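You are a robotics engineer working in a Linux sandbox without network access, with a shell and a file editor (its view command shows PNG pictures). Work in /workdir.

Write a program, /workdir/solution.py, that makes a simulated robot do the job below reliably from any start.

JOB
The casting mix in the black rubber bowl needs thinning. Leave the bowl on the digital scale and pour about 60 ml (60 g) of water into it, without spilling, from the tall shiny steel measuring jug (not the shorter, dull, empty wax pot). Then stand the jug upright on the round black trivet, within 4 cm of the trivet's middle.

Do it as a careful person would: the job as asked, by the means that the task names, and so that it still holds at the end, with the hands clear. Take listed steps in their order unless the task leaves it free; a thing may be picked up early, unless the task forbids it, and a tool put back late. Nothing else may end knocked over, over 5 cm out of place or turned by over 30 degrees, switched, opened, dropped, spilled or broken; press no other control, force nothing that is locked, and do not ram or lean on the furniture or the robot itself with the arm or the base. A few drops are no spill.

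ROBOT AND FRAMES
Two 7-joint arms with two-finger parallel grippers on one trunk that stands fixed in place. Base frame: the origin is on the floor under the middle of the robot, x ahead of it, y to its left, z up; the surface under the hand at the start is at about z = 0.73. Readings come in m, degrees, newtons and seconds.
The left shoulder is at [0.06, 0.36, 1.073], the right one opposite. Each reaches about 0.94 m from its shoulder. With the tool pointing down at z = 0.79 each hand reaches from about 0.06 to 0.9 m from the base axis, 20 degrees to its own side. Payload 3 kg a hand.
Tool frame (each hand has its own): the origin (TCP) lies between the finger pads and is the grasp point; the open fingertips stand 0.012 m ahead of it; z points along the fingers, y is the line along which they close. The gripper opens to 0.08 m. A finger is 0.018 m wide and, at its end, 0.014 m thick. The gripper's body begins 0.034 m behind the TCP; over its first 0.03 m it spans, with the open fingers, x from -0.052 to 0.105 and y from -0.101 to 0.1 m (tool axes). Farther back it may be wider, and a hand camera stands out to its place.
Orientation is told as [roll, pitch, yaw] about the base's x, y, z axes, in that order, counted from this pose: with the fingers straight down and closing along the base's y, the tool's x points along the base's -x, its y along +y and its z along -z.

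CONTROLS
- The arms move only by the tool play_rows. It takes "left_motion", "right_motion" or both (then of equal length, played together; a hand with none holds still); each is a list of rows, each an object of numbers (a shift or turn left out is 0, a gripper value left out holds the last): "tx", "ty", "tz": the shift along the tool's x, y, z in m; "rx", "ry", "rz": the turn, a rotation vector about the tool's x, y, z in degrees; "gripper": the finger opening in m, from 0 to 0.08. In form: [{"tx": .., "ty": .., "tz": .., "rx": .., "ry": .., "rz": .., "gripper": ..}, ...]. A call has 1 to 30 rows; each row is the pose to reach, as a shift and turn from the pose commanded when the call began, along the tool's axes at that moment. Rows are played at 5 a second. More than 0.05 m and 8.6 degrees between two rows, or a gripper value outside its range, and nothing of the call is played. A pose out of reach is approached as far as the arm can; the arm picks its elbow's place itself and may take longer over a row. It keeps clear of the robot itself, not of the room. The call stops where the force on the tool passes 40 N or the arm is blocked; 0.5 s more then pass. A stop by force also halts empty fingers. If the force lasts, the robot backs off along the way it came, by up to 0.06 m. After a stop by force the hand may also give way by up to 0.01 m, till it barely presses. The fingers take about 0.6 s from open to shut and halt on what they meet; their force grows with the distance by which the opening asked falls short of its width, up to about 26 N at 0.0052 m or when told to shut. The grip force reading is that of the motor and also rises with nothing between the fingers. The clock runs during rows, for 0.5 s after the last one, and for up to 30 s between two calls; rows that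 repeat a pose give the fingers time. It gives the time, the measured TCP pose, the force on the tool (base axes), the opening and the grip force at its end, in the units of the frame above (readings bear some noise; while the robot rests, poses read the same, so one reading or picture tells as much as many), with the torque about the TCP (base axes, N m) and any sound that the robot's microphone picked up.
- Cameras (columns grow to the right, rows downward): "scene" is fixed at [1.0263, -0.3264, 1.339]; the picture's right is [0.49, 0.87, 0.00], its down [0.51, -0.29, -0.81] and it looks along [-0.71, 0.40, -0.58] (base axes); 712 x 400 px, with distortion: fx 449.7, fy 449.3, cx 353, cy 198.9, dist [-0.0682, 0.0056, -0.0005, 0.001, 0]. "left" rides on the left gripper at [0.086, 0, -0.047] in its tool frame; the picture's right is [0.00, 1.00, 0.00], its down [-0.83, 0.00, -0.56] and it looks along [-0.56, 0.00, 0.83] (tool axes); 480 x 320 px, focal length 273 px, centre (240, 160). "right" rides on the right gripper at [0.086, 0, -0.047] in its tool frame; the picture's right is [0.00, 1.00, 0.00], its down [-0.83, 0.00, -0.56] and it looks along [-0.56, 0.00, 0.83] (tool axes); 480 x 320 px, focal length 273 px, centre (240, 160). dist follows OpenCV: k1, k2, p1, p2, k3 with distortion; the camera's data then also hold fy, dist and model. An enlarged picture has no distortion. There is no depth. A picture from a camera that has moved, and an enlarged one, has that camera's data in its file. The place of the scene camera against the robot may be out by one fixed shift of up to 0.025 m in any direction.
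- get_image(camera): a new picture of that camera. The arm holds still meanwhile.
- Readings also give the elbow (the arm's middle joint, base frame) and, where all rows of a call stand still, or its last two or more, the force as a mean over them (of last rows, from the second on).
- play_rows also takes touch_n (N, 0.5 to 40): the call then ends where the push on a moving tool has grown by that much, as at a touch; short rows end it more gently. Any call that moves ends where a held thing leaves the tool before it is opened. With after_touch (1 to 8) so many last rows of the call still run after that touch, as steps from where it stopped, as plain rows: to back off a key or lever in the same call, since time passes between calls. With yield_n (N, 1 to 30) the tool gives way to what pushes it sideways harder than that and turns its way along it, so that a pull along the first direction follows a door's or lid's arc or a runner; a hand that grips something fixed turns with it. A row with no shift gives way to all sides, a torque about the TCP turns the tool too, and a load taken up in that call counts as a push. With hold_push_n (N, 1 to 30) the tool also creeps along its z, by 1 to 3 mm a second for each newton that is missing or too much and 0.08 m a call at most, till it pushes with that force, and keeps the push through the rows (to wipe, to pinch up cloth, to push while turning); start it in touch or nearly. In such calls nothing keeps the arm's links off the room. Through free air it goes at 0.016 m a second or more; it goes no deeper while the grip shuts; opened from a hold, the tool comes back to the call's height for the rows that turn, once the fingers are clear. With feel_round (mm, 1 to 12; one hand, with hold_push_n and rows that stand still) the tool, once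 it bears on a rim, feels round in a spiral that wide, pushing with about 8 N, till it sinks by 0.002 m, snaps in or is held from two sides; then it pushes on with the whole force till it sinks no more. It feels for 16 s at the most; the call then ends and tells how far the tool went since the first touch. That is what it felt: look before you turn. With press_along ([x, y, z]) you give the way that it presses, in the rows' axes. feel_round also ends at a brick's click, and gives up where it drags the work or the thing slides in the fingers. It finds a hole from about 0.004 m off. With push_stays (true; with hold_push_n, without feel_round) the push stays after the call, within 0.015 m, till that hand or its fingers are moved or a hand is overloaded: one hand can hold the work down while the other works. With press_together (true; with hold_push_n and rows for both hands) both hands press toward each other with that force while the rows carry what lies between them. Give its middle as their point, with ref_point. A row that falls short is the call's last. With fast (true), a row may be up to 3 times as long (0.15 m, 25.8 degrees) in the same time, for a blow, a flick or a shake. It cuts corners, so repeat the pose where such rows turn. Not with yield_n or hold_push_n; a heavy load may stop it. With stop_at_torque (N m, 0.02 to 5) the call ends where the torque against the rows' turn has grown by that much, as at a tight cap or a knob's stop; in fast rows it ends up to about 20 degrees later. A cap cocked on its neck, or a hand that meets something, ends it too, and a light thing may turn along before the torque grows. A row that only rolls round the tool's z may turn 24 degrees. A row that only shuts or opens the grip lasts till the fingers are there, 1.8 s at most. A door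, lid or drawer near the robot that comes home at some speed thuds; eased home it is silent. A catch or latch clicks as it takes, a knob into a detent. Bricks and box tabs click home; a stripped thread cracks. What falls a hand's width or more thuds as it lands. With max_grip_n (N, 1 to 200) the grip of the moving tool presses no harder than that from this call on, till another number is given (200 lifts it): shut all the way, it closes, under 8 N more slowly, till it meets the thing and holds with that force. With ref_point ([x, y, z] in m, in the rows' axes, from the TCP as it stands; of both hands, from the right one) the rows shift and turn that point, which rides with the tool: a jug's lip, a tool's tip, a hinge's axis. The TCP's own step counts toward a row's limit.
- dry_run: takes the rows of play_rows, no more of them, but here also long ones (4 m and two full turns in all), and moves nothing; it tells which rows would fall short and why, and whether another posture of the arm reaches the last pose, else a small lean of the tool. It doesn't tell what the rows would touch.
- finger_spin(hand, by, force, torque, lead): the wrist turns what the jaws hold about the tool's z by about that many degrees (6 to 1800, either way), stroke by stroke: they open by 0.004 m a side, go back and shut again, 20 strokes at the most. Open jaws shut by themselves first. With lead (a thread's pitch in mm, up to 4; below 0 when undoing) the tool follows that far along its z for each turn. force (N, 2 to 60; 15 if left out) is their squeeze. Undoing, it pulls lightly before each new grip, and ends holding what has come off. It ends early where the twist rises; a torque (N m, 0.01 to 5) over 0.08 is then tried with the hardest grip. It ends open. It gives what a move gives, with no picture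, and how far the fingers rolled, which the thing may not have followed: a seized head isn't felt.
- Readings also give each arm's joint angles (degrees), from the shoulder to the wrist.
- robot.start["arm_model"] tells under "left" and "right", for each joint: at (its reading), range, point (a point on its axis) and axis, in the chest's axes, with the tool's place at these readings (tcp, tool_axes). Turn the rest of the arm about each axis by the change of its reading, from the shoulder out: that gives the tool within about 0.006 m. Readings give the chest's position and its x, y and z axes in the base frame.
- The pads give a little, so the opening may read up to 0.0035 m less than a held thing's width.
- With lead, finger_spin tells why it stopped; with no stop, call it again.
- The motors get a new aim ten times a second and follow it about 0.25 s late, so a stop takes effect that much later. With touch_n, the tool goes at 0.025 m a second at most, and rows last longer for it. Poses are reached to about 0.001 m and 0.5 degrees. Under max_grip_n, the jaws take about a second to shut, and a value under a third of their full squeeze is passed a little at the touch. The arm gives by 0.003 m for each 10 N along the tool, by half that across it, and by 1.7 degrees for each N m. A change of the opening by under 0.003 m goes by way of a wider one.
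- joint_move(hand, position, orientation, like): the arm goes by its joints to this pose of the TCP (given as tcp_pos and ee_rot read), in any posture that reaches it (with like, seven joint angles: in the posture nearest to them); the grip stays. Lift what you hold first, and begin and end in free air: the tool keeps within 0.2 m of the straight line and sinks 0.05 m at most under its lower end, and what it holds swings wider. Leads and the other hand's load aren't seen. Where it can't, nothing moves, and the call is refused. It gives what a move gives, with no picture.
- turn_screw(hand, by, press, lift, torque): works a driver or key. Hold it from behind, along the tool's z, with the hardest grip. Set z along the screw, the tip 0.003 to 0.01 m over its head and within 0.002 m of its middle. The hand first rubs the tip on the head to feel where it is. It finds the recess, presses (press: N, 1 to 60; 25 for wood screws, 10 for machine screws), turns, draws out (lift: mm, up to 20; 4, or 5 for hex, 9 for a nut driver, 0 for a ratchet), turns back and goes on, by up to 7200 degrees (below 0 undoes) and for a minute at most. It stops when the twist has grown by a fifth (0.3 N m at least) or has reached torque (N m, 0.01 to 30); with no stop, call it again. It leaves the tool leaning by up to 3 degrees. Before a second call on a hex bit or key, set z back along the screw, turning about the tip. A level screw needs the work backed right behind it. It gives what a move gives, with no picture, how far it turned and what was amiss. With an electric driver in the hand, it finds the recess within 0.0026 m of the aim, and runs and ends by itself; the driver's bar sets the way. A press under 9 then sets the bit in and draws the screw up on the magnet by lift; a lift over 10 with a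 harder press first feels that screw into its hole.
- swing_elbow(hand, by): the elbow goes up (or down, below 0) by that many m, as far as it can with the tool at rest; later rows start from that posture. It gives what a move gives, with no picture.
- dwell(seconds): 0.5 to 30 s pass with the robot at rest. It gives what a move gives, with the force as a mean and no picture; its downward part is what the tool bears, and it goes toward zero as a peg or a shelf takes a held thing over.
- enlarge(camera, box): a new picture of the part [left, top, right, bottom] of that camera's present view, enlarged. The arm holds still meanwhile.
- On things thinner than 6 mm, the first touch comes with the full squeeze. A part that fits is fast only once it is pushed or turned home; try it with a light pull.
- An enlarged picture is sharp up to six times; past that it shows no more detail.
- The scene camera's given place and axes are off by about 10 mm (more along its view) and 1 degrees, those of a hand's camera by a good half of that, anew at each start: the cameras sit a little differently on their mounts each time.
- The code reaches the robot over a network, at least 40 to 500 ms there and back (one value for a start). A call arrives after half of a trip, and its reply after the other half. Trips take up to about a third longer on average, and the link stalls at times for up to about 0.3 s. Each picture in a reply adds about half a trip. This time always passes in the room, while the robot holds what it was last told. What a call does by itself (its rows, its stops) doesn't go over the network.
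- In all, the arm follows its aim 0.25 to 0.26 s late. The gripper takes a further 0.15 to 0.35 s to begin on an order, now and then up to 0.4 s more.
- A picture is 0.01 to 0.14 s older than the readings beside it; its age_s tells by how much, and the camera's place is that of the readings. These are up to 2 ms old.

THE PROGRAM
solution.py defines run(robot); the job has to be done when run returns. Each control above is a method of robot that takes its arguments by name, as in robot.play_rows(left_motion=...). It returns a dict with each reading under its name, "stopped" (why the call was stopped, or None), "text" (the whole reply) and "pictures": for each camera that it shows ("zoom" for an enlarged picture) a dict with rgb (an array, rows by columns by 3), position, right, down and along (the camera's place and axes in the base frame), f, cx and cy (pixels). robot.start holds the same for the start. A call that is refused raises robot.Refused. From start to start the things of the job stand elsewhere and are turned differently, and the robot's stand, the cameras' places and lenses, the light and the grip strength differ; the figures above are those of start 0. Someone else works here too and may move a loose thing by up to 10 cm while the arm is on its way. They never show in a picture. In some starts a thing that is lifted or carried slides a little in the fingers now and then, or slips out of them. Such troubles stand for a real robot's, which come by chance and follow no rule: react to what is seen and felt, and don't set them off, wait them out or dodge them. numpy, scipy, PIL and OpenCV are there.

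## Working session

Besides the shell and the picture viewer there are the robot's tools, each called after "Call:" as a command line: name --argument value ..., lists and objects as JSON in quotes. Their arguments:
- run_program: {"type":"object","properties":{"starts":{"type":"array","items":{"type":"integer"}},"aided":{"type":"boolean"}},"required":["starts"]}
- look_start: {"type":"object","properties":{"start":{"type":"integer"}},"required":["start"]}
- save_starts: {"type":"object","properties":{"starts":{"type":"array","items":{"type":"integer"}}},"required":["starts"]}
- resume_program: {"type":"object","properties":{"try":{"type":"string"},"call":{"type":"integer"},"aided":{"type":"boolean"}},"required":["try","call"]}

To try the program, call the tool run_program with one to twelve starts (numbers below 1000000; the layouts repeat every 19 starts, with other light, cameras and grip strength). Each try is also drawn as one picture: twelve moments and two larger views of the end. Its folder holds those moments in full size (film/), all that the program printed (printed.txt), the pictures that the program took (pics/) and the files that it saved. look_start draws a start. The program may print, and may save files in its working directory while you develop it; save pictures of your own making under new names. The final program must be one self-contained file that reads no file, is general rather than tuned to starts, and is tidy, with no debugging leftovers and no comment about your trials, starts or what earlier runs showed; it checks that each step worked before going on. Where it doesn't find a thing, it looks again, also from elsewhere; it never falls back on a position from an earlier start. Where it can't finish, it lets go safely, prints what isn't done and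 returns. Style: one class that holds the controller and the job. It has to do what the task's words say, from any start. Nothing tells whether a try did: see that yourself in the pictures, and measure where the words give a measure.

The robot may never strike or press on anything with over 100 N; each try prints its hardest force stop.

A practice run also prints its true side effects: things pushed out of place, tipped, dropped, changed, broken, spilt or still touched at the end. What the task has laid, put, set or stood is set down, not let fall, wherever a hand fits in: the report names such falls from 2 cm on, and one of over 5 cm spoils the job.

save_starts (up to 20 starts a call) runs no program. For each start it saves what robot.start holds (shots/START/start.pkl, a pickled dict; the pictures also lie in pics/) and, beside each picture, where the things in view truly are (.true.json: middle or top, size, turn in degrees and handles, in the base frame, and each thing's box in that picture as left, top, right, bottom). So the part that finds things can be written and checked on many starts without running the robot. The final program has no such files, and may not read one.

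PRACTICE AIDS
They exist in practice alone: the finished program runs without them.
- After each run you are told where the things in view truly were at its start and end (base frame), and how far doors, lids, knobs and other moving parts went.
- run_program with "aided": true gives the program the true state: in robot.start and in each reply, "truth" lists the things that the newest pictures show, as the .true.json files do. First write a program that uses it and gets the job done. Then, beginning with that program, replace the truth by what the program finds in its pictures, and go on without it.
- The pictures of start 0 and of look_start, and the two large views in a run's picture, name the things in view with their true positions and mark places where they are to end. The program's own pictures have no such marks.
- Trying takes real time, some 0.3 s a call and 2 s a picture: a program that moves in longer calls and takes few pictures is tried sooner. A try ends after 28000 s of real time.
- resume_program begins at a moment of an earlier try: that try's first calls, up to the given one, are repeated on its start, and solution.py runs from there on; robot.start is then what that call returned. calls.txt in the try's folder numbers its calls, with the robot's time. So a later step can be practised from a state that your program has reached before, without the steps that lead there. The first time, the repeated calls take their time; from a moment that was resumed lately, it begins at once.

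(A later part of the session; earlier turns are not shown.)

Call:
run_program --starts '[35,36,37,38,39]' --aided true

```text
start 35: the program ran to its end; ended at 358 s after 215 calls; force stops 0; side effects: none; picture: runs/014_start35/film.png
truly, at the start (base frame, m): steel measuring jug middle [0.514, 0.029, 0.799], turned 99.0 degrees; rubber mixing bowl middle [0.628, -0.154, 0.803], turned 92.0 degrees; trivet top [0.331, -0.07, 0.744], turned -83.0 degrees; red jar lid middle [0.515, 0.28, 0.812], turned 70.0 degrees; yellow jar lid middle [0.42, 0.315, 0.812], turned 65.0 degrees; orange jar lid middle [0.525, 0.37, 0.812], turned 82.0 degrees; stirring stick middle [0.678, 0.181, 0.804], turned -81.0 degrees; stirring stick middle [0.679, 0.194, 0.804], turned -110.0 degrees; stirring stick middle [0.683, 0.168, 0.804], turned -52.0 degrees; stirring stick middle [0.688, 0.207, 0.804], turned -142.0 degrees; stirring stick middle [0.695, 0.159, 0.804], turned -22.0 degrees; wax pellet jar middle [0.515, 0.28, 0.773], turned 70.0 degrees; stirring stick middle [0.701, 0.212, 0.804], turned -172.0 degrees; stirring stick middle [0.709, 0.157, 0.804], turned 7.0 degrees; stirring stick middle [0.715, 0.211, 0.804], turned 159.0 degrees; stirring stick middle [0.722, 0.162, 0.804], turned 37.0 degrees
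truly, at the end (base frame, m): steel measuring jug middle [0.413, -0.007, 0.808], turned 159.0 degrees; rubber mixing bowl middle [0.628, -0.154, 0.803], turned 92.0 degrees; trivet top [0.331, -0.07, 0.744], turned -83.0 degrees; wax pouring pot middle [0.507, 0.6, 0.848], turned 55.0 degrees; purple jar lid middle [0.33, 0.45, 0.812], turned 80.0 degrees; green jar lid middle [0.43, 0.405, 0.812], turned 90.0 degrees; pail handle middle [0.336, -0.733, 0.849], turned to 122.0 degrees (shut 122.0, open 0.0); orange jar lid middle [0.525, 0.37, 0.812], turned 82.0 degrees; red pigment cap middle [0.645, -0.515, 0.825], turned 125.0 degrees; blue jar lid middle [0.32, 0.36, 0.812], turned 75.0 degrees; powder pail middle [0.4, -0.71, 0.825], turned 110.0 degrees; yellow jar lid middle [0.42, 0.315, 0.812], turned 65.0 degrees; wax melter plug middle [0.309, 0.725, 0.822], turned 90.0 degrees; wax melter middle [0.505, 0.585, 0.764], turned 90.0 degrees; wax pellet jar middle [0.33, 0.45, 0.773], turned 80.0 degrees; wax pellet jar middle [0.43, 0.405, 0.773], turned 90.0 degrees
truly, parts that move: tare button slides from 0 (shut) to 1 (open) mm: -0 at the start, -0 to -0 on the way, -0 at the end; unit button slides from 0 (shut) to 1 (open) mm: -0 at the start, -0 to -0 on the way, -0 at the end; power button slides from 0 (shut) to 1 (open) mm: -0 at the start, -0 to -0 on the way, -0 at the end; timer button slides from 0 (shut) to 1 (open) mm: -0 at the start, -0 to -0 on the way, -0 at the end; pail handle turns from 122 (shut) to 0 (open) degrees: 122 at the start, 122 to 122 on the way, 122 at the end
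Starting afresh: the jug no longer hangs in the hand.
MOVED steel measuring jug [ 0.418 -0.02   0.814] [ 0.421 -0.01   0.808] stand_on_trivet/release/set_grip
MOVED steel measuring jug [ 0.421 -0.01   0.808] [ 0.413 -0.007  0.808] stand_on_trivet/release
Starting afresh: fake.
Starting afresh: the jug isn't where it was.
Starting afresh: the jug isn't where it was.
Starting afresh: the jug isn't where it was.
Starting afresh: the jug isn't where it was.
Starting afresh: the jug isn't where it was.
Starting afresh: the jug isn't where it was.
Starting afresh: the jug isn't where it was.
Starting afresh: the jug isn't where it was.
The scale shows 58.8 g of water added.
Not done: standing the jug on the trivet.

start 36: the program ran to its end; ended at 613 s after 309 calls; force stops 0; side effects: none; picture: runs/014_start36/film.png
truly, at the start (base frame, m): steel measuring jug middle [0.409, 0.231, 0.799], turned 179.0 degrees; rubber mixing bowl middle [0.678, -0.054, 0.803], turned 92.0 degrees; trivet top [0.466, -0.089, 0.744], turned -35.0 degrees; red jar lid middle [0.565, 0.38, 0.812], turned 70.0 degrees; yellow jar lid middle [0.47, 0.415, 0.812], turned 65.0 degrees; orange jar lid middle [0.575, 0.47, 0.812], turned 82.0 degrees; wax pellet jar middle [0.565, 0.38, 0.773], turned 70.0 degrees; blue jar lid middle [0.37, 0.46, 0.812], turned 75.0 degrees; wax pellet jar middle [0.47, 0.415, 0.773], turned 65.0 degrees; green jar lid middle [0.48, 0.505, 0.812], turned 90.0 degrees; stirring stick middle [0.728, 0.281, 0.804], turned -81.0 degrees; stirring stick middle [0.729, 0.295, 0.804], turned -110.0 degrees; stirring stick middle [0.733, 0.268, 0.804], turned -52.0 degrees; trivet middle [0.466, -0.089, 0.737], turned -35.0 degrees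; stirring stick middle [0.738, 0.307, 0.804], turned -142.0 degrees; stirring stick middle [0.745, 0.26, 0.804], turned -22.0 degrees
truly, at the end (base frame, m): steel measuring jug middle [0.494, -0.168, 0.813], turned 137.0 degrees; rubber mixing bowl middle [0.678, -0.054, 0.803], turned 92.0 degrees; trivet top [0.466, -0.089, 0.744], turned -35.0 degrees; pail handle middle [0.386, -0.633, 0.849], turned to 122.0 degrees (shut 122.0, open 0.0); purple jar lid middle [0.38, 0.55, 0.812], turned 80.0 degrees; green jar lid middle [0.48, 0.505, 0.812], turned 90.0 degrees; blue jar lid middle [0.37, 0.46, 0.812], turned 75.0 degrees; powder pail middle [0.45, -0.61, 0.825], turned 110.0 degrees; yellow jar lid middle [0.47, 0.415, 0.812], turned 65.0 degrees; orange jar lid middle [0.575, 0.47, 0.812], turned 82.0 degrees; wax pouring pot middle [0.557, 0.7, 0.848], turned 55.0 degrees; red jar lid middle [0.565, 0.38, 0.812], turned 70.0 degrees; wax pellet jar middle [0.38, 0.55, 0.773], turned 80.0 degrees; wax pellet jar middle [0.48, 0.505, 0.773], turned 90.0 degrees; wax pellet jar middle [0.37, 0.46, 0.773], turned 75.0 degrees; wax pellet jar middle [0.47, 0.415, 0.773], turned 65.0 degrees
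truly, parts that move: tare button slides from 0 (shut) to 1 (open) mm: -0 at the start, -0 to -0 on the way, -0 at the end; unit button slides from 0 (shut) to 1 (open) mm: -0 at the start, -0 to -0 on the way, -0 at the end; power button slides from 0 (shut) to 1 (open) mm: -0 at the start, -0 to -0 on the way, -0 at the end; timer button slides from 0 (shut) to 1 (open) mm: -0 at the start, -0 to -0 on the way, -0 at the end; pail handle turns from 122 (shut) to 0 (open) degrees: 122 at the start, 122 to 122 on the way, 122 at the end
Starting afresh: the jug no longer hangs in the hand.
MOVED steel measuring jug [ 0.487 -0.153  0.813] [ 0.494 -0.168  0.813] stand_on_trivet/release
Starting afresh: fake.
Starting afresh: the jug isn't where it was.
Stopping: the jug can't be found.
The scale shows 62.2 g of water added.
Not done: standing the jug on the trivet.

start 37: the program ran to its end; ended at 353 s after 184 calls; force stops 0; side effects: none; picture: runs/014_start37/film.png
truly, at the start (base frame, m): steel measuring jug middle [0.406, 0.124, 0.799], turned -75.0 degrees; rubber mixing bowl middle [0.628, -0.154, 0.803], turned 92.0 degrees; trivet top [0.31, -0.145, 0.744], turned -70.0 degrees; red jar lid middle [0.515, 0.28, 0.812], turned 70.0 degrees; yellow jar lid middle [0.42, 0.315, 0.812], turned 65.0 degrees; orange jar lid middle [0.525, 0.37, 0.812], turned 82.0 degrees; stirring stick middle [0.678, 0.181, 0.804], turned -81.0 degrees; wax pellet jar middle [0.515, 0.28, 0.773], turned 70.0 degrees; stirring stick middle [0.679, 0.195, 0.804], turned -110.0 degrees; stirring stick middle [0.683, 0.168, 0.804], turned -52.0 degrees; stirring stick middle [0.688, 0.207, 0.804], turned -142.0 degrees; stirring stick middle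 [0.695, 0.16, 0.804], turned -22.0 degrees; stirring stick middle [0.701, 0.212, 0.804], turned -172.0 degrees; stirring stick middle [0.708, 0.157, 0.804], turned 7.0 degrees; wax pellet jar middle [0.42, 0.315, 0.773], turned 65.0 degrees; green jar lid middle [0.43, 0.405, 0.812], turned 90.0 degrees
truly, at the end (base frame, m): steel measuring jug middle [0.385, -0.051, 0.806], turned 138.0 degrees; rubber mixing bowl middle [0.628, -0.154, 0.803], turned 92.0 degrees; trivet top [0.31, -0.145, 0.744], turned -70.0 degrees; wax pouring pot middle [0.507, 0.6, 0.848], turned 55.0 degrees; purple jar lid middle [0.33, 0.45, 0.812], turned 80.0 degrees; green jar lid middle [0.43, 0.405, 0.812], turned 90.0 degrees; pail handle middle [0.336, -0.733, 0.849], turned to 122.0 degrees (shut 122.0, open 0.0); orange jar lid middle [0.525, 0.37, 0.812], turned 82.0 degrees; blue jar lid middle [0.32, 0.36, 0.812], turned 75.0 degrees; red pigment cap middle [0.645, -0.515, 0.825], turned 125.0 degrees; powder pail middle [0.4, -0.71, 0.825], turned 110.0 degrees; yellow jar lid middle [0.42, 0.315, 0.812], turned 65.0 degrees; wax melter plug middle [0.309, 0.725, 0.822], turned 90.0 degrees; wax melter middle [0.505, 0.585, 0.764], turned 90.0 degrees; wax pellet jar middle [0.33, 0.45, 0.773], turned 80.0 degrees; wax pellet jar middle [0.43, 0.405, 0.773], turned 90.0 degrees
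truly, parts that move: unit button slides from 0 (shut) to 1 (open) mm: -0 at the start, -0 to -0 on the way, -0 at the end; tare button slides from 0 (shut) to 1 (open) mm: -0 at the start, -0 to -0 on the way, -0 at the end; timer button slides from 0 (shut) to 1 (open) mm: -0 at the start, -0 to -0 on the way, -0 at the end; power button slides from 0 (shut) to 1 (open) mm: -0 at the start, -0 to -0 on the way, -0 at the end; pail handle turns from 122 (shut) to 0 (open) degrees: 122 at the start, 122 to 122 on the way, 122 at the end
Starting afresh: the jug no longer hangs in the hand.
Starting afresh: fake.
Starting afresh: the jug isn't where it was.
Starting afresh: the jug isn't where it was.
Starting afresh: the jug isn't where it was.
Starting afresh: the jug isn't where it was.
Starting afresh: the jug isn't where it was.
Starting afresh: the jug isn't where it was.
Starting afresh: the jug isn't where it was.
Starting afresh: the jug isn't where it was.
The scale shows 59.2 g of water added.
Not done: standing the jug on the trivet.

start 38: the program ran to its end; ended at 464 s after 226 calls; force stops 0; side effects: none; picture: runs/014_start38/film.png
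truly, at the start (base frame, m): steel measuring jug middle [0.527, 0.014, 0.799], turned -178.0 degrees; rubber mixing bowl middle [0.628, -0.154, 0.803], turned 92.0 degrees; trivet top [0.337, 0.019, 0.744], turned 174.0 degrees; red jar lid middle [0.515, 0.28, 0.812], turned 70.0 degrees; stirring stick middle [0.678, 0.181, 0.804], turned -81.0 degrees; stirring stick middle [0.683, 0.168, 0.804], turned -52.0 degrees; stirring stick middle [0.679, 0.194, 0.804], turned -110.0 degrees; stirring stick middle [0.695, 0.159, 0.804], turned -22.0 degrees; stirring stick middle [0.688, 0.207, 0.804], turned -142.0 degrees; stirring stick middle [0.709, 0.157, 0.804], turned 7.0 degrees; stirring stick middle [0.701, 0.212, 0.804], turned -172.0 degrees; yellow jar lid middle [0.42, 0.315, 0.812], turned 65.0 degrees; stirring stick middle [0.722, 0.162, 0.804], turned 37.0 degrees; stirring stick middle [0.715, 0.211, 0.804], turned 159.0 degrees; stirring stick middle [0.731, 0.175, 0.804], turned 69.0 degrees; stirring stick middle [0.726, 0.203, 0.804], turned 130.0 degrees
truly, at the end (base frame, m): steel measuring jug middle [0.382, 0.103, 0.81], turned -160.0 degrees; rubber mixing bowl middle [0.628, -0.154, 0.803], turned 92.0 degrees; trivet top [0.337, 0.019, 0.744], turned 174.0 degrees; wax pouring pot middle [0.507, 0.6, 0.848], turned 55.0 degrees; purple jar lid middle [0.33, 0.45, 0.812], turned 80.0 degrees; green jar lid middle [0.43, 0.405, 0.812], turned 90.0 degrees; pail handle middle [0.336, -0.733, 0.849], turned to 122.0 degrees (shut 122.0, open 0.0); orange jar lid middle [0.525, 0.37, 0.812], turned 82.0 degrees; blue jar lid middle [0.32, 0.36, 0.812], turned 75.0 degrees; powder pail middle [0.4, -0.71, 0.825], turned 110.0 degrees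; yellow jar lid middle [0.42, 0.315, 0.812], turned 65.0 degrees; red pigment cap middle [0.645, -0.515, 0.825], turned 125.0 degrees; wax pellet jar middle [0.33, 0.45, 0.773], turned 80.0 degrees; wax melter middle [0.505, 0.585, 0.764], turned 90.0 degrees; wax pellet jar middle [0.43, 0.405, 0.773], turned 90.0 degrees; red jar lid middle [0.515, 0.28, 0.812], turned 70.0 degrees
truly, parts that move: unit button slides from 0 (shut) to 1 (open) mm: -0 at the start, -0 to -0 on the way, -0 at the end; tare button slides from 0 (shut) to 1 (open) mm: -0 at the start, -0 to -0 on the way, -0 at the end; power button slides from 0 (shut) to 1 (open) mm: -0 at the start, -0 to -0 on the way, -0 at the end; timer button slides from 0 (shut) to 1 (open) mm: -0 at the start, -0 to -0 on the way, -0 at the end; pail handle turns from 122 (shut) to 0 (open) degrees: 122 at the start, 122 to 122 on the way, 122 at the end
MOVED steel measuring jug [0.39  0.084 0.814] [0.392 0.097 0.808] stand_on_trivet/release/set_grip
MOVED steel measuring jug [0.392 0.097 0.808] [0.382 0.103 0.81 ] stand_on_trivet/release
Starting afresh: fake.
Stopping: the jug can't be found.
The scale shows 58.8 g of water added.
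Not done: standing the jug on the trivet.

start 39: the program ran to its end; ended at 232 s after 135 calls; force stops 0; side effects: none; picture: runs/014_start39/film.png
truly, at the start (base frame, m): steel measuring jug middle [0.668, 0.07, 0.799], turned -81.0 degrees; rubber mixing bowl middle [0.628, -0.104, 0.803], turned 92.0 degrees; trivet top [0.32, -0.163, 0.744], turned 146.0 degrees; red pigment cap middle [0.645, -0.465, 0.825], turned 125.0 degrees; yellow pigment cap middle [0.73, -0.415, 0.825], turned 100.0 degrees; stirring stick middle [0.683, 0.218, 0.804], turned -52.0 degrees; stirring stick middle [0.695, 0.21, 0.804], turned -22.0 degrees; stirring stick middle [0.678, 0.231, 0.804], turned -81.0 degrees; stirring stick middle [0.708, 0.207, 0.804], turned 7.0 degrees; stirring stick middle [0.679, 0.245, 0.804], turned -110.0 degrees; stirring stick middle [0.722, 0.212, 0.804], turned 37.0 degrees; stirring stick middle [0.688, 0.257, 0.804], turned -142.0 degrees; stirring stick middle [0.731, 0.225, 0.804], turned 69.0 degrees; stirring stick middle [0.701, 0.262, 0.804], turned -172.0 degrees; stirring stick middle [0.732, 0.24, 0.804], turned 99.0 degrees; stirring stick middle [0.715, 0.261, 0.804], turned 159.0 degrees
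truly, at the end (base frame, m): steel measuring jug middle [0.311, -0.15, 0.813], turned 133.0 degrees; rubber mixing bowl middle [0.628, -0.104, 0.803], turned 92.0 degrees; wax pouring pot middle [0.507, 0.65, 0.848], turned 55.0 degrees; green jar lid middle [0.43, 0.455, 0.812], turned 90.0 degrees; purple jar lid middle [0.33, 0.5, 0.812], turned 80.0 degrees; pail handle middle [0.336, -0.683, 0.849], turned to 122.0 degrees (shut 122.0, open 0.0); orange jar lid middle [0.525, 0.42, 0.812], turned 82.0 degrees; blue jar lid middle [0.32, 0.41, 0.812], turned 75.0 degrees; powder pail middle [0.4, -0.66, 0.825], turned 110.0 degrees; yellow jar lid middle [0.42, 0.365, 0.812], turned 65.0 degrees; red pigment cap middle [0.645, -0.465, 0.825], turned 125.0 degrees; wax pellet jar middle [0.43, 0.455, 0.773], turned 90.0 degrees; red jar lid middle [0.515, 0.33, 0.812], turned 70.0 degrees; wax pellet jar middle [0.33, 0.5, 0.773], turned 80.0 degrees; wax pellet jar middle [0.525, 0.42, 0.773], turned 82.0 degrees; wax pellet jar middle [0.32, 0.41, 0.773], turned 75.0 degrees
truly, parts that move: tare button slides from 0 (shut) to 1 (open) mm: -0 at the start, -0 to -0 on the way, -0 at the end; unit button slides from 0 (shut) to 1 (open) mm: -0 at the start, -0 to -0 on the way, -0 at the end; power button slides from 0 (shut) to 1 (open) mm: -0 at the start, -0 to -0 on the way, -0 at the end; timer button slides from 0 (shut) to 1 (open) mm: -0 at the start, -0 to -0 on the way, -0 at the end; pail handle turns from 122 (shut) to 0 (open) degrees: 122 at the start, 122 to 122 on the way, 122 at the end
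Starting afresh: the jug no longer hangs in the hand.
Starting afresh: the jug no longer hangs in the hand.
The scale shows 62.4 g of water added.
```

```bash
cd /workdir; for s in 35 36 37 38 39; do echo "== $s"; grep -E "left the tool" -B2 runs/014_start$s/dev.txt | cut -c1-175; grep -E "FAKE|LEAN" runs/014_start$s/dev.txt | head -5; grep -A14 "FAKE lean" runs/014_start$s/dev.txt | grep -E "find|believe" | head -7 | cut -c1-100; done
```

```text
== 35
weigh 45 68.2 247.6 tilt 5.0
 rel 47 pour/pour_dashes/tip 71.4 [  2. -35.  82.  -8.] w 0.0381 0.1 F -0.2 T [ 0.011 -0.049  0.   ] roll 7.5 z 0.8851
STOP 47 pour/pour_dashes/tip stopped in row 8 (right hand): the held thing left the tool; the commanded pose is now the measured one
FAKE lean 0.102
  find jug right slack 0.03 q0.61 [ 4.38000e-01 -6.00000e-03  8.68000e-01  3.37032e+02]
  find jug right slack 0.11 q0.64 [ 0.336 -0.059  0.868  6.188]
  find jug right slack 0.03 q0.67 [ 0.341 -0.092  0.882 27.345]
  find jug right slack 0.11 q0.68 [ 0.341 -0.093  0.882 27.284]
believe 134 jug 2 False err [  2. -20.] -29
  find jug right slack 0.03 q0.66 [ 0.318 -0.099  0.882 28.9  ]
  find jug right slack 0.11 q0.66 [ 0.318 -0.099  0.882 28.9  ]
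== 36
 rel 27 pick_up/pick_up/take_hold/set_grip 47.3 [  1. -52.  37.  -0.] w 0.0477 38.4 F 0.2 T [ 0.221 -0.012 -0.01 ] roll 0.4 z 0.8363
 rel 28 pick_up/pick_up/lift 49.4 [ -2. -41.  68.   0.] w 0.0377 0.1 F 0.1 T [ 0.001 -0.02   0.02 ] roll 0.0 z 0.8673
STOP 33 let_go/release stopped in row 1 (right hand): the held thing left the tool; the commanded pose is now the measured one
FAKE lean 0.077
  find jug right slack 0.03 q0.35 [ 5.15000e-01 -1.93000e-01  8.68000e-01  2.98504e+02]
  find jug right slack 0.11 q0.49 [ 0.446 -0.105  0.868 82.456]
  find jug right slack 0.03 q0.47 [ 5.12000e-01 -1.89000e-01  8.68000e-01  3.12005e+02]
  find jug right slack 0.11 q0.50 [ 5.12000e-01 -1.89000e-01  8.68000e-01  3.12006e+02]
  find jug right slack 0.03 q0.42 [ 5.14000e-01 -1.92000e-01  8.68000e-01  3.19486e+02]
  find jug right slack 0.11 q0.60 [ 0.454 -0.128  0.868 98.02 ]
  find jug right slack 0.03 q0.32 [ 4.3200e-01 -9.7000e-02  8.8200e-01  1.0146e+02]
== 37
resting_place 29 55.1 [ 5.18700e-01 -2.45000e-02  7.60000e-01 -5.01483e+01]
 rel 31 pour/check_hold/rest/carry_to/carry 62.7 [ -6. -20.  70.  -0.] w 0.0385 0.1 F -0.2 T [0.025 0.017 0.01 ] roll 0.5 z 0.869
STOP 31 pour/check_hold/rest/carry_to/carry stopped in row 14 (right hand): the held thing left the tool; the commanded pose is now the measured one
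FAKE lean 0.115
  find jug right slack 0.03 q0.67 [ 4.050e-01 -5.400e-02  8.680e-01  3.175e+02]
  find jug right slack 0.11 q0.67 [ 4.050e-01 -5.400e-02  8.680e-01  3.175e+02]
  find jug right slack 0.03 q0.61 [ 4.03000e-01 -5.20000e-02  8.68000e-01  3.18928e+02]
  find jug right slack 0.11 q0.61 [ 4.03000e-01 -5.20000e-02  8.68000e-01  3.18928e+02]
believe 125 jug 2 True err [8. 8.] 0
  find jug right slack 0.012 q0.35 [  0.407  -0.052   0.868 -42.381]
  find jug right slack 0.03 q0.80 [ 4.05000e-01 -5.50000e-02  8.68000e-01  3.17283e+02]
== 38
FAKE lean 0.082
  find jug right slack 0.03 q0.35 [ 0.384  0.097  0.868 96.76 ]
  find jug right slack 0.11 q0.48 [ 0.402  0.117  0.868 18.981]
  find jug right slack 0.03 q0.40 [3.98000e-01 5.40000e-02 8.68000e-01 2.19795e+02]
  find jug right slack 0.11 q0.54 [ 0.4    0.12   0.868 14.186]
  find jug right slack 0.03 q0.32 [3.77000e-01 5.70000e-02 8.68000e-01 2.02054e+02]
  find jug right slack 0.11 q0.72 [3.4500e-01 1.1000e-02 8.6800e-01 7.1759e+01]
  find jug right slack 0.03 q0.63 [3.1100e-01 2.4000e-02 8.8200e-01 5.9087e+01]
== 39
resting_place 88 153.0 [ 5.89800e-01  2.83000e-02  7.60000e-01 -4.57025e+01]
 rel 89 pour/check_hold/rest/carry_to/carry 155.8 [  6. -39.  72.  -1.] w 0.038 0.1 F -0.5 T [ 0.028  0.029 -0.02 ] roll -1.0 z 0.8702
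STOP 89 pour/check_hold/rest/carry_to/carry stopped in row 10 (right hand): the held thing left the tool; the commanded pose is now the measured one
--
FAKE lean 0.076
 rel 108 stand_on_trivet/carry_to/carry 187.1 [-14. -38.  69.   0.] w 0.0385 1.5 F 1.2 T [-0.033 -0.025  0.04 ] roll 0.0 z 0.8675
STOP 113 let_go/release stopped in row 1 (right hand): the held thing left the tool; the commanded pose is now the measured one
FAKE lean 0.076
  find jug right slack 0.03 q0.81 [ 4.42000e-01 -2.00000e-03  8.68000e-01  3.11444e+02]
  find jug right slack 0.03 q0.83 [ 4.42000e-01 -1.00000e-03  8.68000e-01  3.11428e+02]
believe 119 jug 2 True err [1. 1.] -1
  find jug right slack 0.012 q0.83 [ 4.4200e-01 -2.0000e-03  8.6800e-01 -4.9043e+01]
believe 121 jug 3 True err [1. 1.] -1
  find trivet right slack 0.015 q0.86 [ 0.325 -0.162  0.737 -0.   ]
  find jug right slack 0.02 q0.85 [  0.323  -0.161   0.882 -48.643]
```

```bash
cd /workdir && ls && wc -l src/*.py && cat build.sh && cat src/head.py src/vision.py
```

```text
aided.py
base.py
brief.sh
build.sh
data.py
dev.txt
exp1.py
exp2.py
exp3.py
final.py
mont.py
pics
runs
shots
solution.py
src
start0
t1.py
t2.py
t3.py
t_ba.py
t_cal.py
t_det.py
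t_disp.py
t_plan.py
t_vis.py
tools.py
v
   92 src/aided_job.py
   30 src/aided_tail.py
   93 src/dev.py
   59 src/display.py
   99 src/head.py
  435 src/job.py
  262 src/motion.py
  266 src/vision.py
 1336 total
#!/bin/bash
cd /workdir
cat src/head.py src/vision.py src/display.py src/motion.py src/job.py > final.py
if [ "$1" = dev ]; then cat final.py src/dev.py > solution.py; else cp final.py solution.py; fi
python -c "import ast;ast.parse(open('solution.py').read())" && wc -l solution.py
"""Pour 60 g of water from the steel jug into the bowl on the scale, then stand the jug on the trivet.

Poses are [x, y, z, roll, pitch, yaw] in the base frame (m, degrees), with the yaw unwrapped so that
it also tells which way round the wrist turns. A jug pose is [x, y, z, heading]: the middle of its
foot and the direction of its spout.
"""
from collections import namedtuple
from contextlib import suppress
from copy import copy
from operator import attrgetter
from types import SimpleNamespace

import cv2
import numpy as np
from scipy.optimize import least_squares
from scipy.spatial.transform import Rotation

WANTED_G, CLOSE_ENOUGH_G = 60.0, 1.5
CENTRED = 0.025
TABLE_Z = 0.73

# Sizes of the things (m).
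JUG_HEIGHT, JUG_RIM_R, JUG_FOOT_R, JUG_TIP_R = 0.138, 0.045, 0.054, 0.063
BOWL_R, BOWL_Z = 0.065, TABLE_Z + 0.116
TRIVET_R, TRIVET_Z = 0.071, TABLE_Z + 0.014
DISPLAY_OFFSET, DISPLAY_Z = 0.099, TABLE_Z + 0.020

# The jug's weight (N) when its water reaches the spout at this tilt (degrees), and the grams that a degree more lets out.
BRIM_WEIGHT, BRIM_TILT, GRAMS_PER_DEGREE = 8.5, 50.0, 18.0

UP = np.array([0.0, 0.0, 1.0])
UPRIGHT = np.eye(3)
TOOL_DOWN = np.diag([-1.0, 1.0, -1.0])
CAMERA_AT = np.array([0.086, 0.0, -0.047])
CAMERA_DIP = 55.67
HANDS = {"left": 1, "right": -1}
REACH = 0.76
CARRY_Z = TABLE_Z + 0.030
HOVER = 0.13

# A hold from above, closing along a radius of the jug: where on the jug (bearing from the handle,
# radius, height), which way round the hand is (side), the opening to come down with, the width held.
Hold = namedtuple("Hold", "bearing radius height side opening width")


def handle_hold(side):
    """One finger inside the rear wall, one behind the handle's bar: takes the jug's tipping moment."""
    return Hold(0.0, 0.067, 0.107, side, 0.062, 0.047)


def rim_hold(bearing, side):
    """A pinch of the wall, good for shifting the jug where its handle can't be got at."""
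    return Hold(bearing, 0.0455, 0.112, side, 0.026, 0.004)


def turn(roll, pitch, yaw):
    return Rotation.from_euler("xyz", [roll, pitch, yaw], degrees=True).as_matrix()


def heading(degrees):
    angle = np.radians(degrees)
    return np.stack([np.cos(angle), np.sin(angle), np.zeros_like(angle)], -1)


def bearing_of(vector):
    return float(np.degrees(np.arctan2(vector[1], vector[0])))


def wrap(degrees):
    return (degrees + 180.0) % 360.0 - 180.0


def apart(a, b):
    return float(np.hypot(a[0] - b[0], a[1] - b[1]))


def raised(pose, height):
    return np.r_[pose[:2], pose[2] + height, pose[3:]]


def between(a, b, step, angle):
    """Poses from a (left out) to b, at most step metres and angle degrees apart."""
    a, b = np.asarray(a, float), np.asarray(b, float)
    count = int(max(1, np.ceil(np.linalg.norm((b - a)[:3]) / step), np.ceil(np.linalg.norm((b - a)[3:]) / angle)))
    return [a + (b - a) * k / count for k in range(1, count + 1)]


class Setback(Exception):
    """A step went wrong in a way that a fresh look and a fresh hold can mend; doubt names what else may have moved."""

    def __init__(self, reason, doubt=None):
        super().__init__(reason)
        self.doubt = doubt


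class GiveUp(Exception):
    """The job can't be finished safely."""


# ---------------------------------------------------------------------- finding things in pictures

# Points on a thing's edges, from the middle of its rim, their outward normals, and how surely the
# inner side is the darker one.
Outline = namedtuple("Outline", "points normals dark_inside")
# A thing as fitted in one picture: its rim's [x, y, z, heading], the share of its outline that lies
# on edges, and for those points their index in the outline and their pixels.
Sighting = namedtuple("Sighting", "shot name rim quality index pixels")
quality_of = attrgetter("quality")


def ring_outline(radius, dark_inside):
    outward = heading(np.arange(0.0, 360.0, 5.0))
    return Outline(radius * outward, outward, np.full(len(outward), dark_inside))


def jug_outline():
    """The jug's mouth, drawn out to the spout along x, and the two edges of its handle's top."""
    angles = np.r_[np.arange(3.0, 36.0, 3.0), np.arange(37.5, 180.0, 5.0)]

    def mouth(degrees):
        spout = np.clip(1.0 - degrees / 42.0, 0.0, None) ** 2.4
        return (JUG_RIM_R + (JUG_TIP_R - JUG_RIM_R) * spout)[:, None] * heading(degrees)

    normals = np.cross(mouth(angles + 0.5) - mouth(angles - 0.5), UP)
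    strap = np.array([[-reach, 0.0095, -0.016] for reach in np.arange(0.055, 0.082, 0.003)])
    points = np.r_[mouth(angles), strap]
    normals = np.r_[normals / np.linalg.norm(normals, axis=1)[:, None], np.tile([0.0, 1.0, 0.0], (len(strap), 1))]
    dark = 0.35 * (np.arange(len(points)) < len(angles))
    mirror = [1.0, -1.0, 1.0]
    return Outline(np.r_[points, points * mirror], np.r_[normals, normals * mirror], np.r_[dark, dark])


OUTLINES = {"bowl": ring_outline(BOWL_R, 0.35), "trivet": ring_outline(TRIVET_R, 0.7), "jug": jug_outline()}
RIM_Z = {"bowl": BOWL_Z, "trivet": (TABLE_Z + TRIVET_Z) / 2, "jug": TABLE_Z + JUG_HEIGHT}
EDGE_SCATTER = {"bowl": 0.003, "trivet": 0.008, "jug": 0.003}
FACINGS = {"bowl": [0.0], "trivet": [0.0], "jug": np.arange(0.0, 360.0, 10.0)}
# Rings round a thing's axis (height over its rim, inner and outer radius) and how much darker than
# the table they are (least and most, as logarithms).
SHADES = {"bowl": [(-0.055, 0.0, 0.035, -1.0, 0.35), (-0.055, 0.056, 0.068, 0.9, 9.0)],
          "trivet": [(0.0, 0.0, 0.035, 0.45, 1.3), (0.0, 0.035, 0.064, 0.45, 1.3)],
          "jug": [(0.0, 0.0, 0.042, 0.1, 0.95)]}


def placed(name, rim, scale=1.0):
    axes = turn(0, 0, rim[3])
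    return rim[:3] + scale * OUTLINES[name].points @ axes.T, OUTLINES[name].normals @ axes.T


def level_grid(middle, rows, columns, cell):
    x, y = np.mgrid[-rows:rows + 1, -columns:columns + 1] * cell
    return np.asarray(middle[:3], float) + np.stack([x, y, np.zeros_like(x)], -1)


def peaks(score, count, spacing):
    score, found = score.copy(), []
    for _ in range(count):
        row, column = np.unravel_index(np.argmax(score), score.shape)
        found.append((row, column))
        score[max(0, row - spacing):row + spacing + 1, max(0, column - spacing):column + spacing + 1] = -np.inf
    return found


def log_colours(rgb, blur):
    return np.log(cv2.GaussianBlur(np.asarray(rgb, np.float32), (0, 0), blur) + 12.0)


def new_shot(picture, hand, opening, mount):
    """A hand camera's picture, made ready for measuring, with what the fingers cover masked."""
    rgb = np.ascontiguousarray(picture["rgb"], np.uint8)
    tint = log_colours(rgb, 1.2)
    tint -= tint.mean(2, keepdims=True)
    shot = SimpleNamespace(
        hand=hand, rgb=rgb, focal=picture["f"], middle=np.array([picture["cx"], picture["cy"]], float),
        given_position=np.array(picture["position"], float),
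        given_axes=np.array([picture["right"], picture["down"], picture["along"]], float).T,
        level=np.log(cv2.cvtColor(rgb, cv2.COLOR_RGB2GRAY).astype(np.float32) + 12.0),
        colour=np.linalg.norm(tint - np.median(tint, (0, 1)), axis=2), in_view=np.ones(rgb.shape[:2], np.float32))
    remount(shot, mount)
    tool_axes = shot.given_axes @ turn(0, 0, 90).T @ turn(0, 90 - CAMERA_DIP, 0)
    for side in (1, -1):
        for rear, front, thick in ((-0.012, 0.018, 0.024), (-0.034, -0.012, 0.04)):
            finger = [[x, side * (opening / 2 + y), z] for x in (-0.014, 0.014) for y in (-0.006, thick) for z in (rear, front)]
            hide(shot, shot.given_position + (np.array(finger) - CAMERA_AT) @ tool_axes.T)
    shot.table_level = np.percentile(shot.level[shot.in_view > 0], 65)
    return shot


def remount(shot, mount):
    """Corrects the camera's given place by a shift and a turn in its own axes."""
    shot.position = shot.given_position + shot.given_axes @ mount[:3]
    shot.axes = shot.given_axes @ Rotation.from_rotvec(mount[3:]).as_matrix()


def set_upright(shot, pivot, lean):
    """The shot with its camera swung about the pivot, so that what leans in this way seems to stand upright."""
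    shot = copy(shot)
    shot.given_position, shot.position = (pivot + lean.T @ (at - pivot) for at in (shot.given_position, shot.position))
    shot.given_axes, shot.axes = lean.T @ shot.given_axes, lean.T @ shot.axes
    return shot


def project(shot, points):
    local = (points - shot.position) @ shot.axes
    return shot.middle + shot.focal * local[..., :2] / np.maximum(local[..., 2:], 1e-3)


def on_plane(shot, pixels, height):
    """Where the rays through these pixels come down to this height."""
    rays = np.c_[(pixels - shot.middle) / shot.focal, np.ones(len(pixels))] @ shot.axes.T
    return shot.position + rays * ((height - shot.position[2]) / np.minimum(rays[:, 2], -1e-3))[:, None]


def hide(shot, corners):
    """Masks what the convex body with these corners covers."""
    hull = cv2.convexHull(np.clip(project(shot, corners), -5000, 5000).astype(np.int32))
    cv2.fillConvexPoly(shot.in_view, hull, 0.0)


def hide_jug(shot, jug):
    around = heading(np.arange(0.0, 360.0, 15.0))
    body = np.r_[(JUG_FOOT_R + 0.003) * around, (JUG_RIM_R + 0.004) * around + JUG_HEIGHT * UP, [[JUG_TIP_R, 0, JUG_HEIGHT]]]
    bar = np.array([[x, y, z] for x in (-0.096, -0.084) for y in (-0.013, 0.013) for z in (0.026, 0.124)])
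    strap = np.array([[x, y, z] for x in (-0.096, -0.045) for y in (-0.013, 0.013) for z in (0.116, 0.124)])
    for part in (body, bar, strap):
        hide(shot, jug[:3] + part @ turn(0, 0, jug[3]).T)


def sample(shot, image, points, border=cv2.BORDER_REPLICATE):
    pixels = project(shot, points).astype(np.float32)
    return cv2.remap(image, pixels[..., 0], pixels[..., 1], cv2.INTER_LINEAR, borderMode=border)


def sees(shot, points):
    return sample(shot, shot.in_view, points, cv2.BORDER_CONSTANT) > 0.99


def pixel_size(shot, point):
    return float(np.linalg.norm(point[:3] - shot.position) / shot.focal)


def edges_on(shot, grid, cell):
    """The picture's edges laid on a level grid: vectors to the brighter side, of length near 1 where they are clear."""
    source = cv2.GaussianBlur(shot.level, (0, 0), max(0.1, 0.5 * cell / pixel_size(shot, grid.mean((0, 1)))))
    slope = np.gradient(cv2.GaussianBlur(sample(shot, source, grid), (0, 0), 0.7), cell)
    return slope / np.sqrt(slope[0] ** 2 + slope[1] ** 2 + 9.0 ** 2) * sees(shot, grid)


def fit_scores(shot, name, grid, cell, facings, scales=(1.0,)):
    """For each point of a level grid: how well the thing fits with its rim's middle there, and facing which way."""
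    outline = OUTLINES[name]
    half = int(1.06 * np.abs(outline.points).max() / cell) + 2

    def spread(image, weights):
        return cv2.filter2D(image.astype(np.float32), -1, weights.astype(np.float32), borderType=cv2.BORDER_CONSTANT)

    layers = {}
    for height in set(outline.points[:, 2]):
        ex, ey = edges_on(shot, grid + height * UP, cell)
        layers[height] = (ex * ex - ey * ey, ex * ey, ex, ey)
    best, best_facing = np.full(grid.shape[:2], -np.inf), np.zeros(grid.shape[:2])
    for facing, scale in ((facing, scale) for facing in facings for scale in scales):
        points, normals = placed(name, np.r_[0, 0, 0, facing], scale)
        cells = tuple(np.rint(points[:, :2] / cell).astype(int).T + half)
        nx, ny = normals[:, :2].T
        wanted = ((nx * nx - ny * ny) / 2, 2 * nx * ny, outline.dark_inside * nx, outline.dark_inside * ny)
        score = 0.0
        for height, images in layers.items():
            for image, weights in zip(images, wanted):
                kernel = np.zeros((2 * half + 1, 2 * half + 1))
                np.add.at(kernel, cells, weights * (outline.points[:, 2] == height) / len(points))
                score = score + (spread(image, kernel) if kernel.any() else 0.0)
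        best_facing[score > best] = facing
        best = np.maximum(best, score)

    reach = np.hypot(*np.mgrid[-half:half + 1, -half:half + 1]) * cell
    for height, inner, outer, least, most in SHADES[name]:
        band, layer = (reach >= inner) & (reach < outer), grid + height * UP
        seen = sees(shot, layer)
        count = np.maximum(spread(seen, band), 1.0)
        darkness, colour = (spread(sample(shot, image, layer) * seen, band) / count
                            for image in (shot.table_level - shot.level, shot.colour))
        unlike = np.abs(darkness - np.clip(darkness, least, most)) + 4.0 * np.maximum(colour - 0.13, 0.0)
        best -= unlike * np.minimum(5.0 * count / band.sum(), 1.0)
    return best, best_facing


def find(shot, name, guess, slack, facings=None):
    """The best Sighting of the thing with its rim's middle within slack of the guess."""
    facings = FACINGS[name] if facings is None else facings
    cell = 0.0015
    steps, margin = int(slack / cell), int(0.09 / cell)
    grid = level_grid(guess, steps + margin, steps + margin, cell)
    scores = fit_scores(shot, name, grid, cell, facings, (0.975, 1.025))
    grid, score, facing = (array[margin:-margin, margin:-margin] for array in (grid, *scores))
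    least = max(0.08, 0.4 * score.max())
    sightings = [refine(shot, name, np.r_[grid[at], facing[at]], scale)
                 for at in peaks(score, 6, 6) if score[at] > least for scale in (0.96, 1.0, 1.04)]
    if not sightings:
        return Sighting(shot, name, guess, 0.0, None, None)
    place = max(sightings, key=quality_of).rim[:3]
    return max(sightings + [refine(shot, name, np.r_[place, facing], 1.0) for facing in facings], key=quality_of)


def refine(shot, name, rim, scale):
    """Draws the outline, first laid out at this scale, on to the edges next to it."""
    dark_inside = OUTLINES[name].dark_inside[:, None]
    pixel = pixel_size(shot, rim)
    smooth = cv2.GaussianBlur(shot.level, (0, 0), max(0.8, 0.0005 / pixel))
    unit = max(pixel, 0.0008)
    stiffness = np.diag([1e-3, 1e-3, 1e-4, 0.002])
    for width in (3.5, 2.5, 1.5, 1.5):
        points, normals = placed(name, rim, scale)
        offsets = np.linspace(-width - 1, width + 1, 33) * unit
        probes = points[:, None] + offsets[None, :, None] * normals[:, None]
        seen = sees(shot, probes).all(1)
        if seen.mean() < 0.25:
            return Sighting(shot, name, rim, 0.0, None, None)
        sideways = np.cross(normals, UP)[:, None] * unit
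        before, middle, after = (sample(shot, smooth, probes + k * sideways) for k in (-1, 0, 1))
        slope = np.gradient((before + middle + after) / 3, axis=1) * unit / (offsets[1] - offsets[0])
        strength = np.maximum(slope, -slope * (1 - dark_inside))
        pick = np.argmax(strength * np.exp(-0.5 * (offsets / (width * unit)) ** 2), axis=1)
        shift, trust = offsets[pick], seen * np.clip(strength[np.arange(len(pick)), pick] / 0.03, 0, 1)
        arms = points - rim[:3]
        design = np.c_[normals[:, :2], np.cross(arms, normals)[:, 2], (arms * normals).sum(1)]
        step = np.zeros(4)
        for _ in range(5):
            weight = trust / (1 + ((shift - design @ step) / (0.7 * unit)) ** 2)
            step = np.linalg.solve(design.T @ (design * weight[:, None]) + stiffness,
                                   design.T @ (weight * shift) + stiffness @ [0, 0, 0, 1 - scale])
        rim, scale = rim + [step[0], step[1], 0.0, np.degrees(step[2])], scale * (1 + step[3])
    edge = (np.arange(len(points)), np.argmax(strength, axis=1))
    runs_along = np.abs(after - before)[edge] < np.abs(slope[edge])
    met = trust * runs_along * (np.abs(offsets[edge[1]] - design @ step) < unit)
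    index = np.flatnonzero(met > 0.5)
    quality = float(met.sum() / max(seen.sum(), 0.45 * len(seen)))
    return Sighting(shot, name, rim, quality, index, project(shot, points + shift[:, None] * normals)[index])


def adjust(groups):
    """Fits the hand cameras' mounts to groups of sightings, each group of one thing standing still.

    Gives the mounts and the last group's rim, or None where that group's sightings disagree.
    """
    spread = np.tile([0.004, 0.004, 0.008, 0.01, 0.01, 0.01], len(HANDS))
    first = np.array([group[-1].rim for group in groups])

    def unpack(values):
        mounts = dict(zip(HANDS, (values[:len(spread)] * spread).reshape(-1, 6)))
        shifts = values[len(spread):].reshape(-1, 3)
        return mounts, first + np.c_[0.01 * shifts[:, :2], np.zeros(len(first)), 5.0 * shifts[:, 2]]

    def misses(seen, mounts, rim):
        remount(seen.shot, mounts[seen.shot.hand])
        points, normals = (array[seen.index] for array in placed(seen.name, rim))
        return ((on_plane(seen.shot, seen.pixels, points[:, 2]) - points) * normals).sum(1) / EDGE_SCATTER[seen.name]

    def residuals(values):
        mounts, rims = unpack(values)
        parts = [misses(seen, mounts, rim) for group, rim in zip(groups, rims) for seen in group]
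        return np.concatenate([values[:len(spread)], 0.01 * values[len(spread):], *parts])

    mounts, rims = unpack(least_squares(residuals, np.zeros(len(spread) + 3 * len(groups)), max_nfev=8).x)
    worst = max(np.sqrt(np.mean(misses(seen, mounts, rims[-1]) ** 2)) for seen in groups[-1])
    return (mounts, rims[-1]) if worst < 0.55 else None
```

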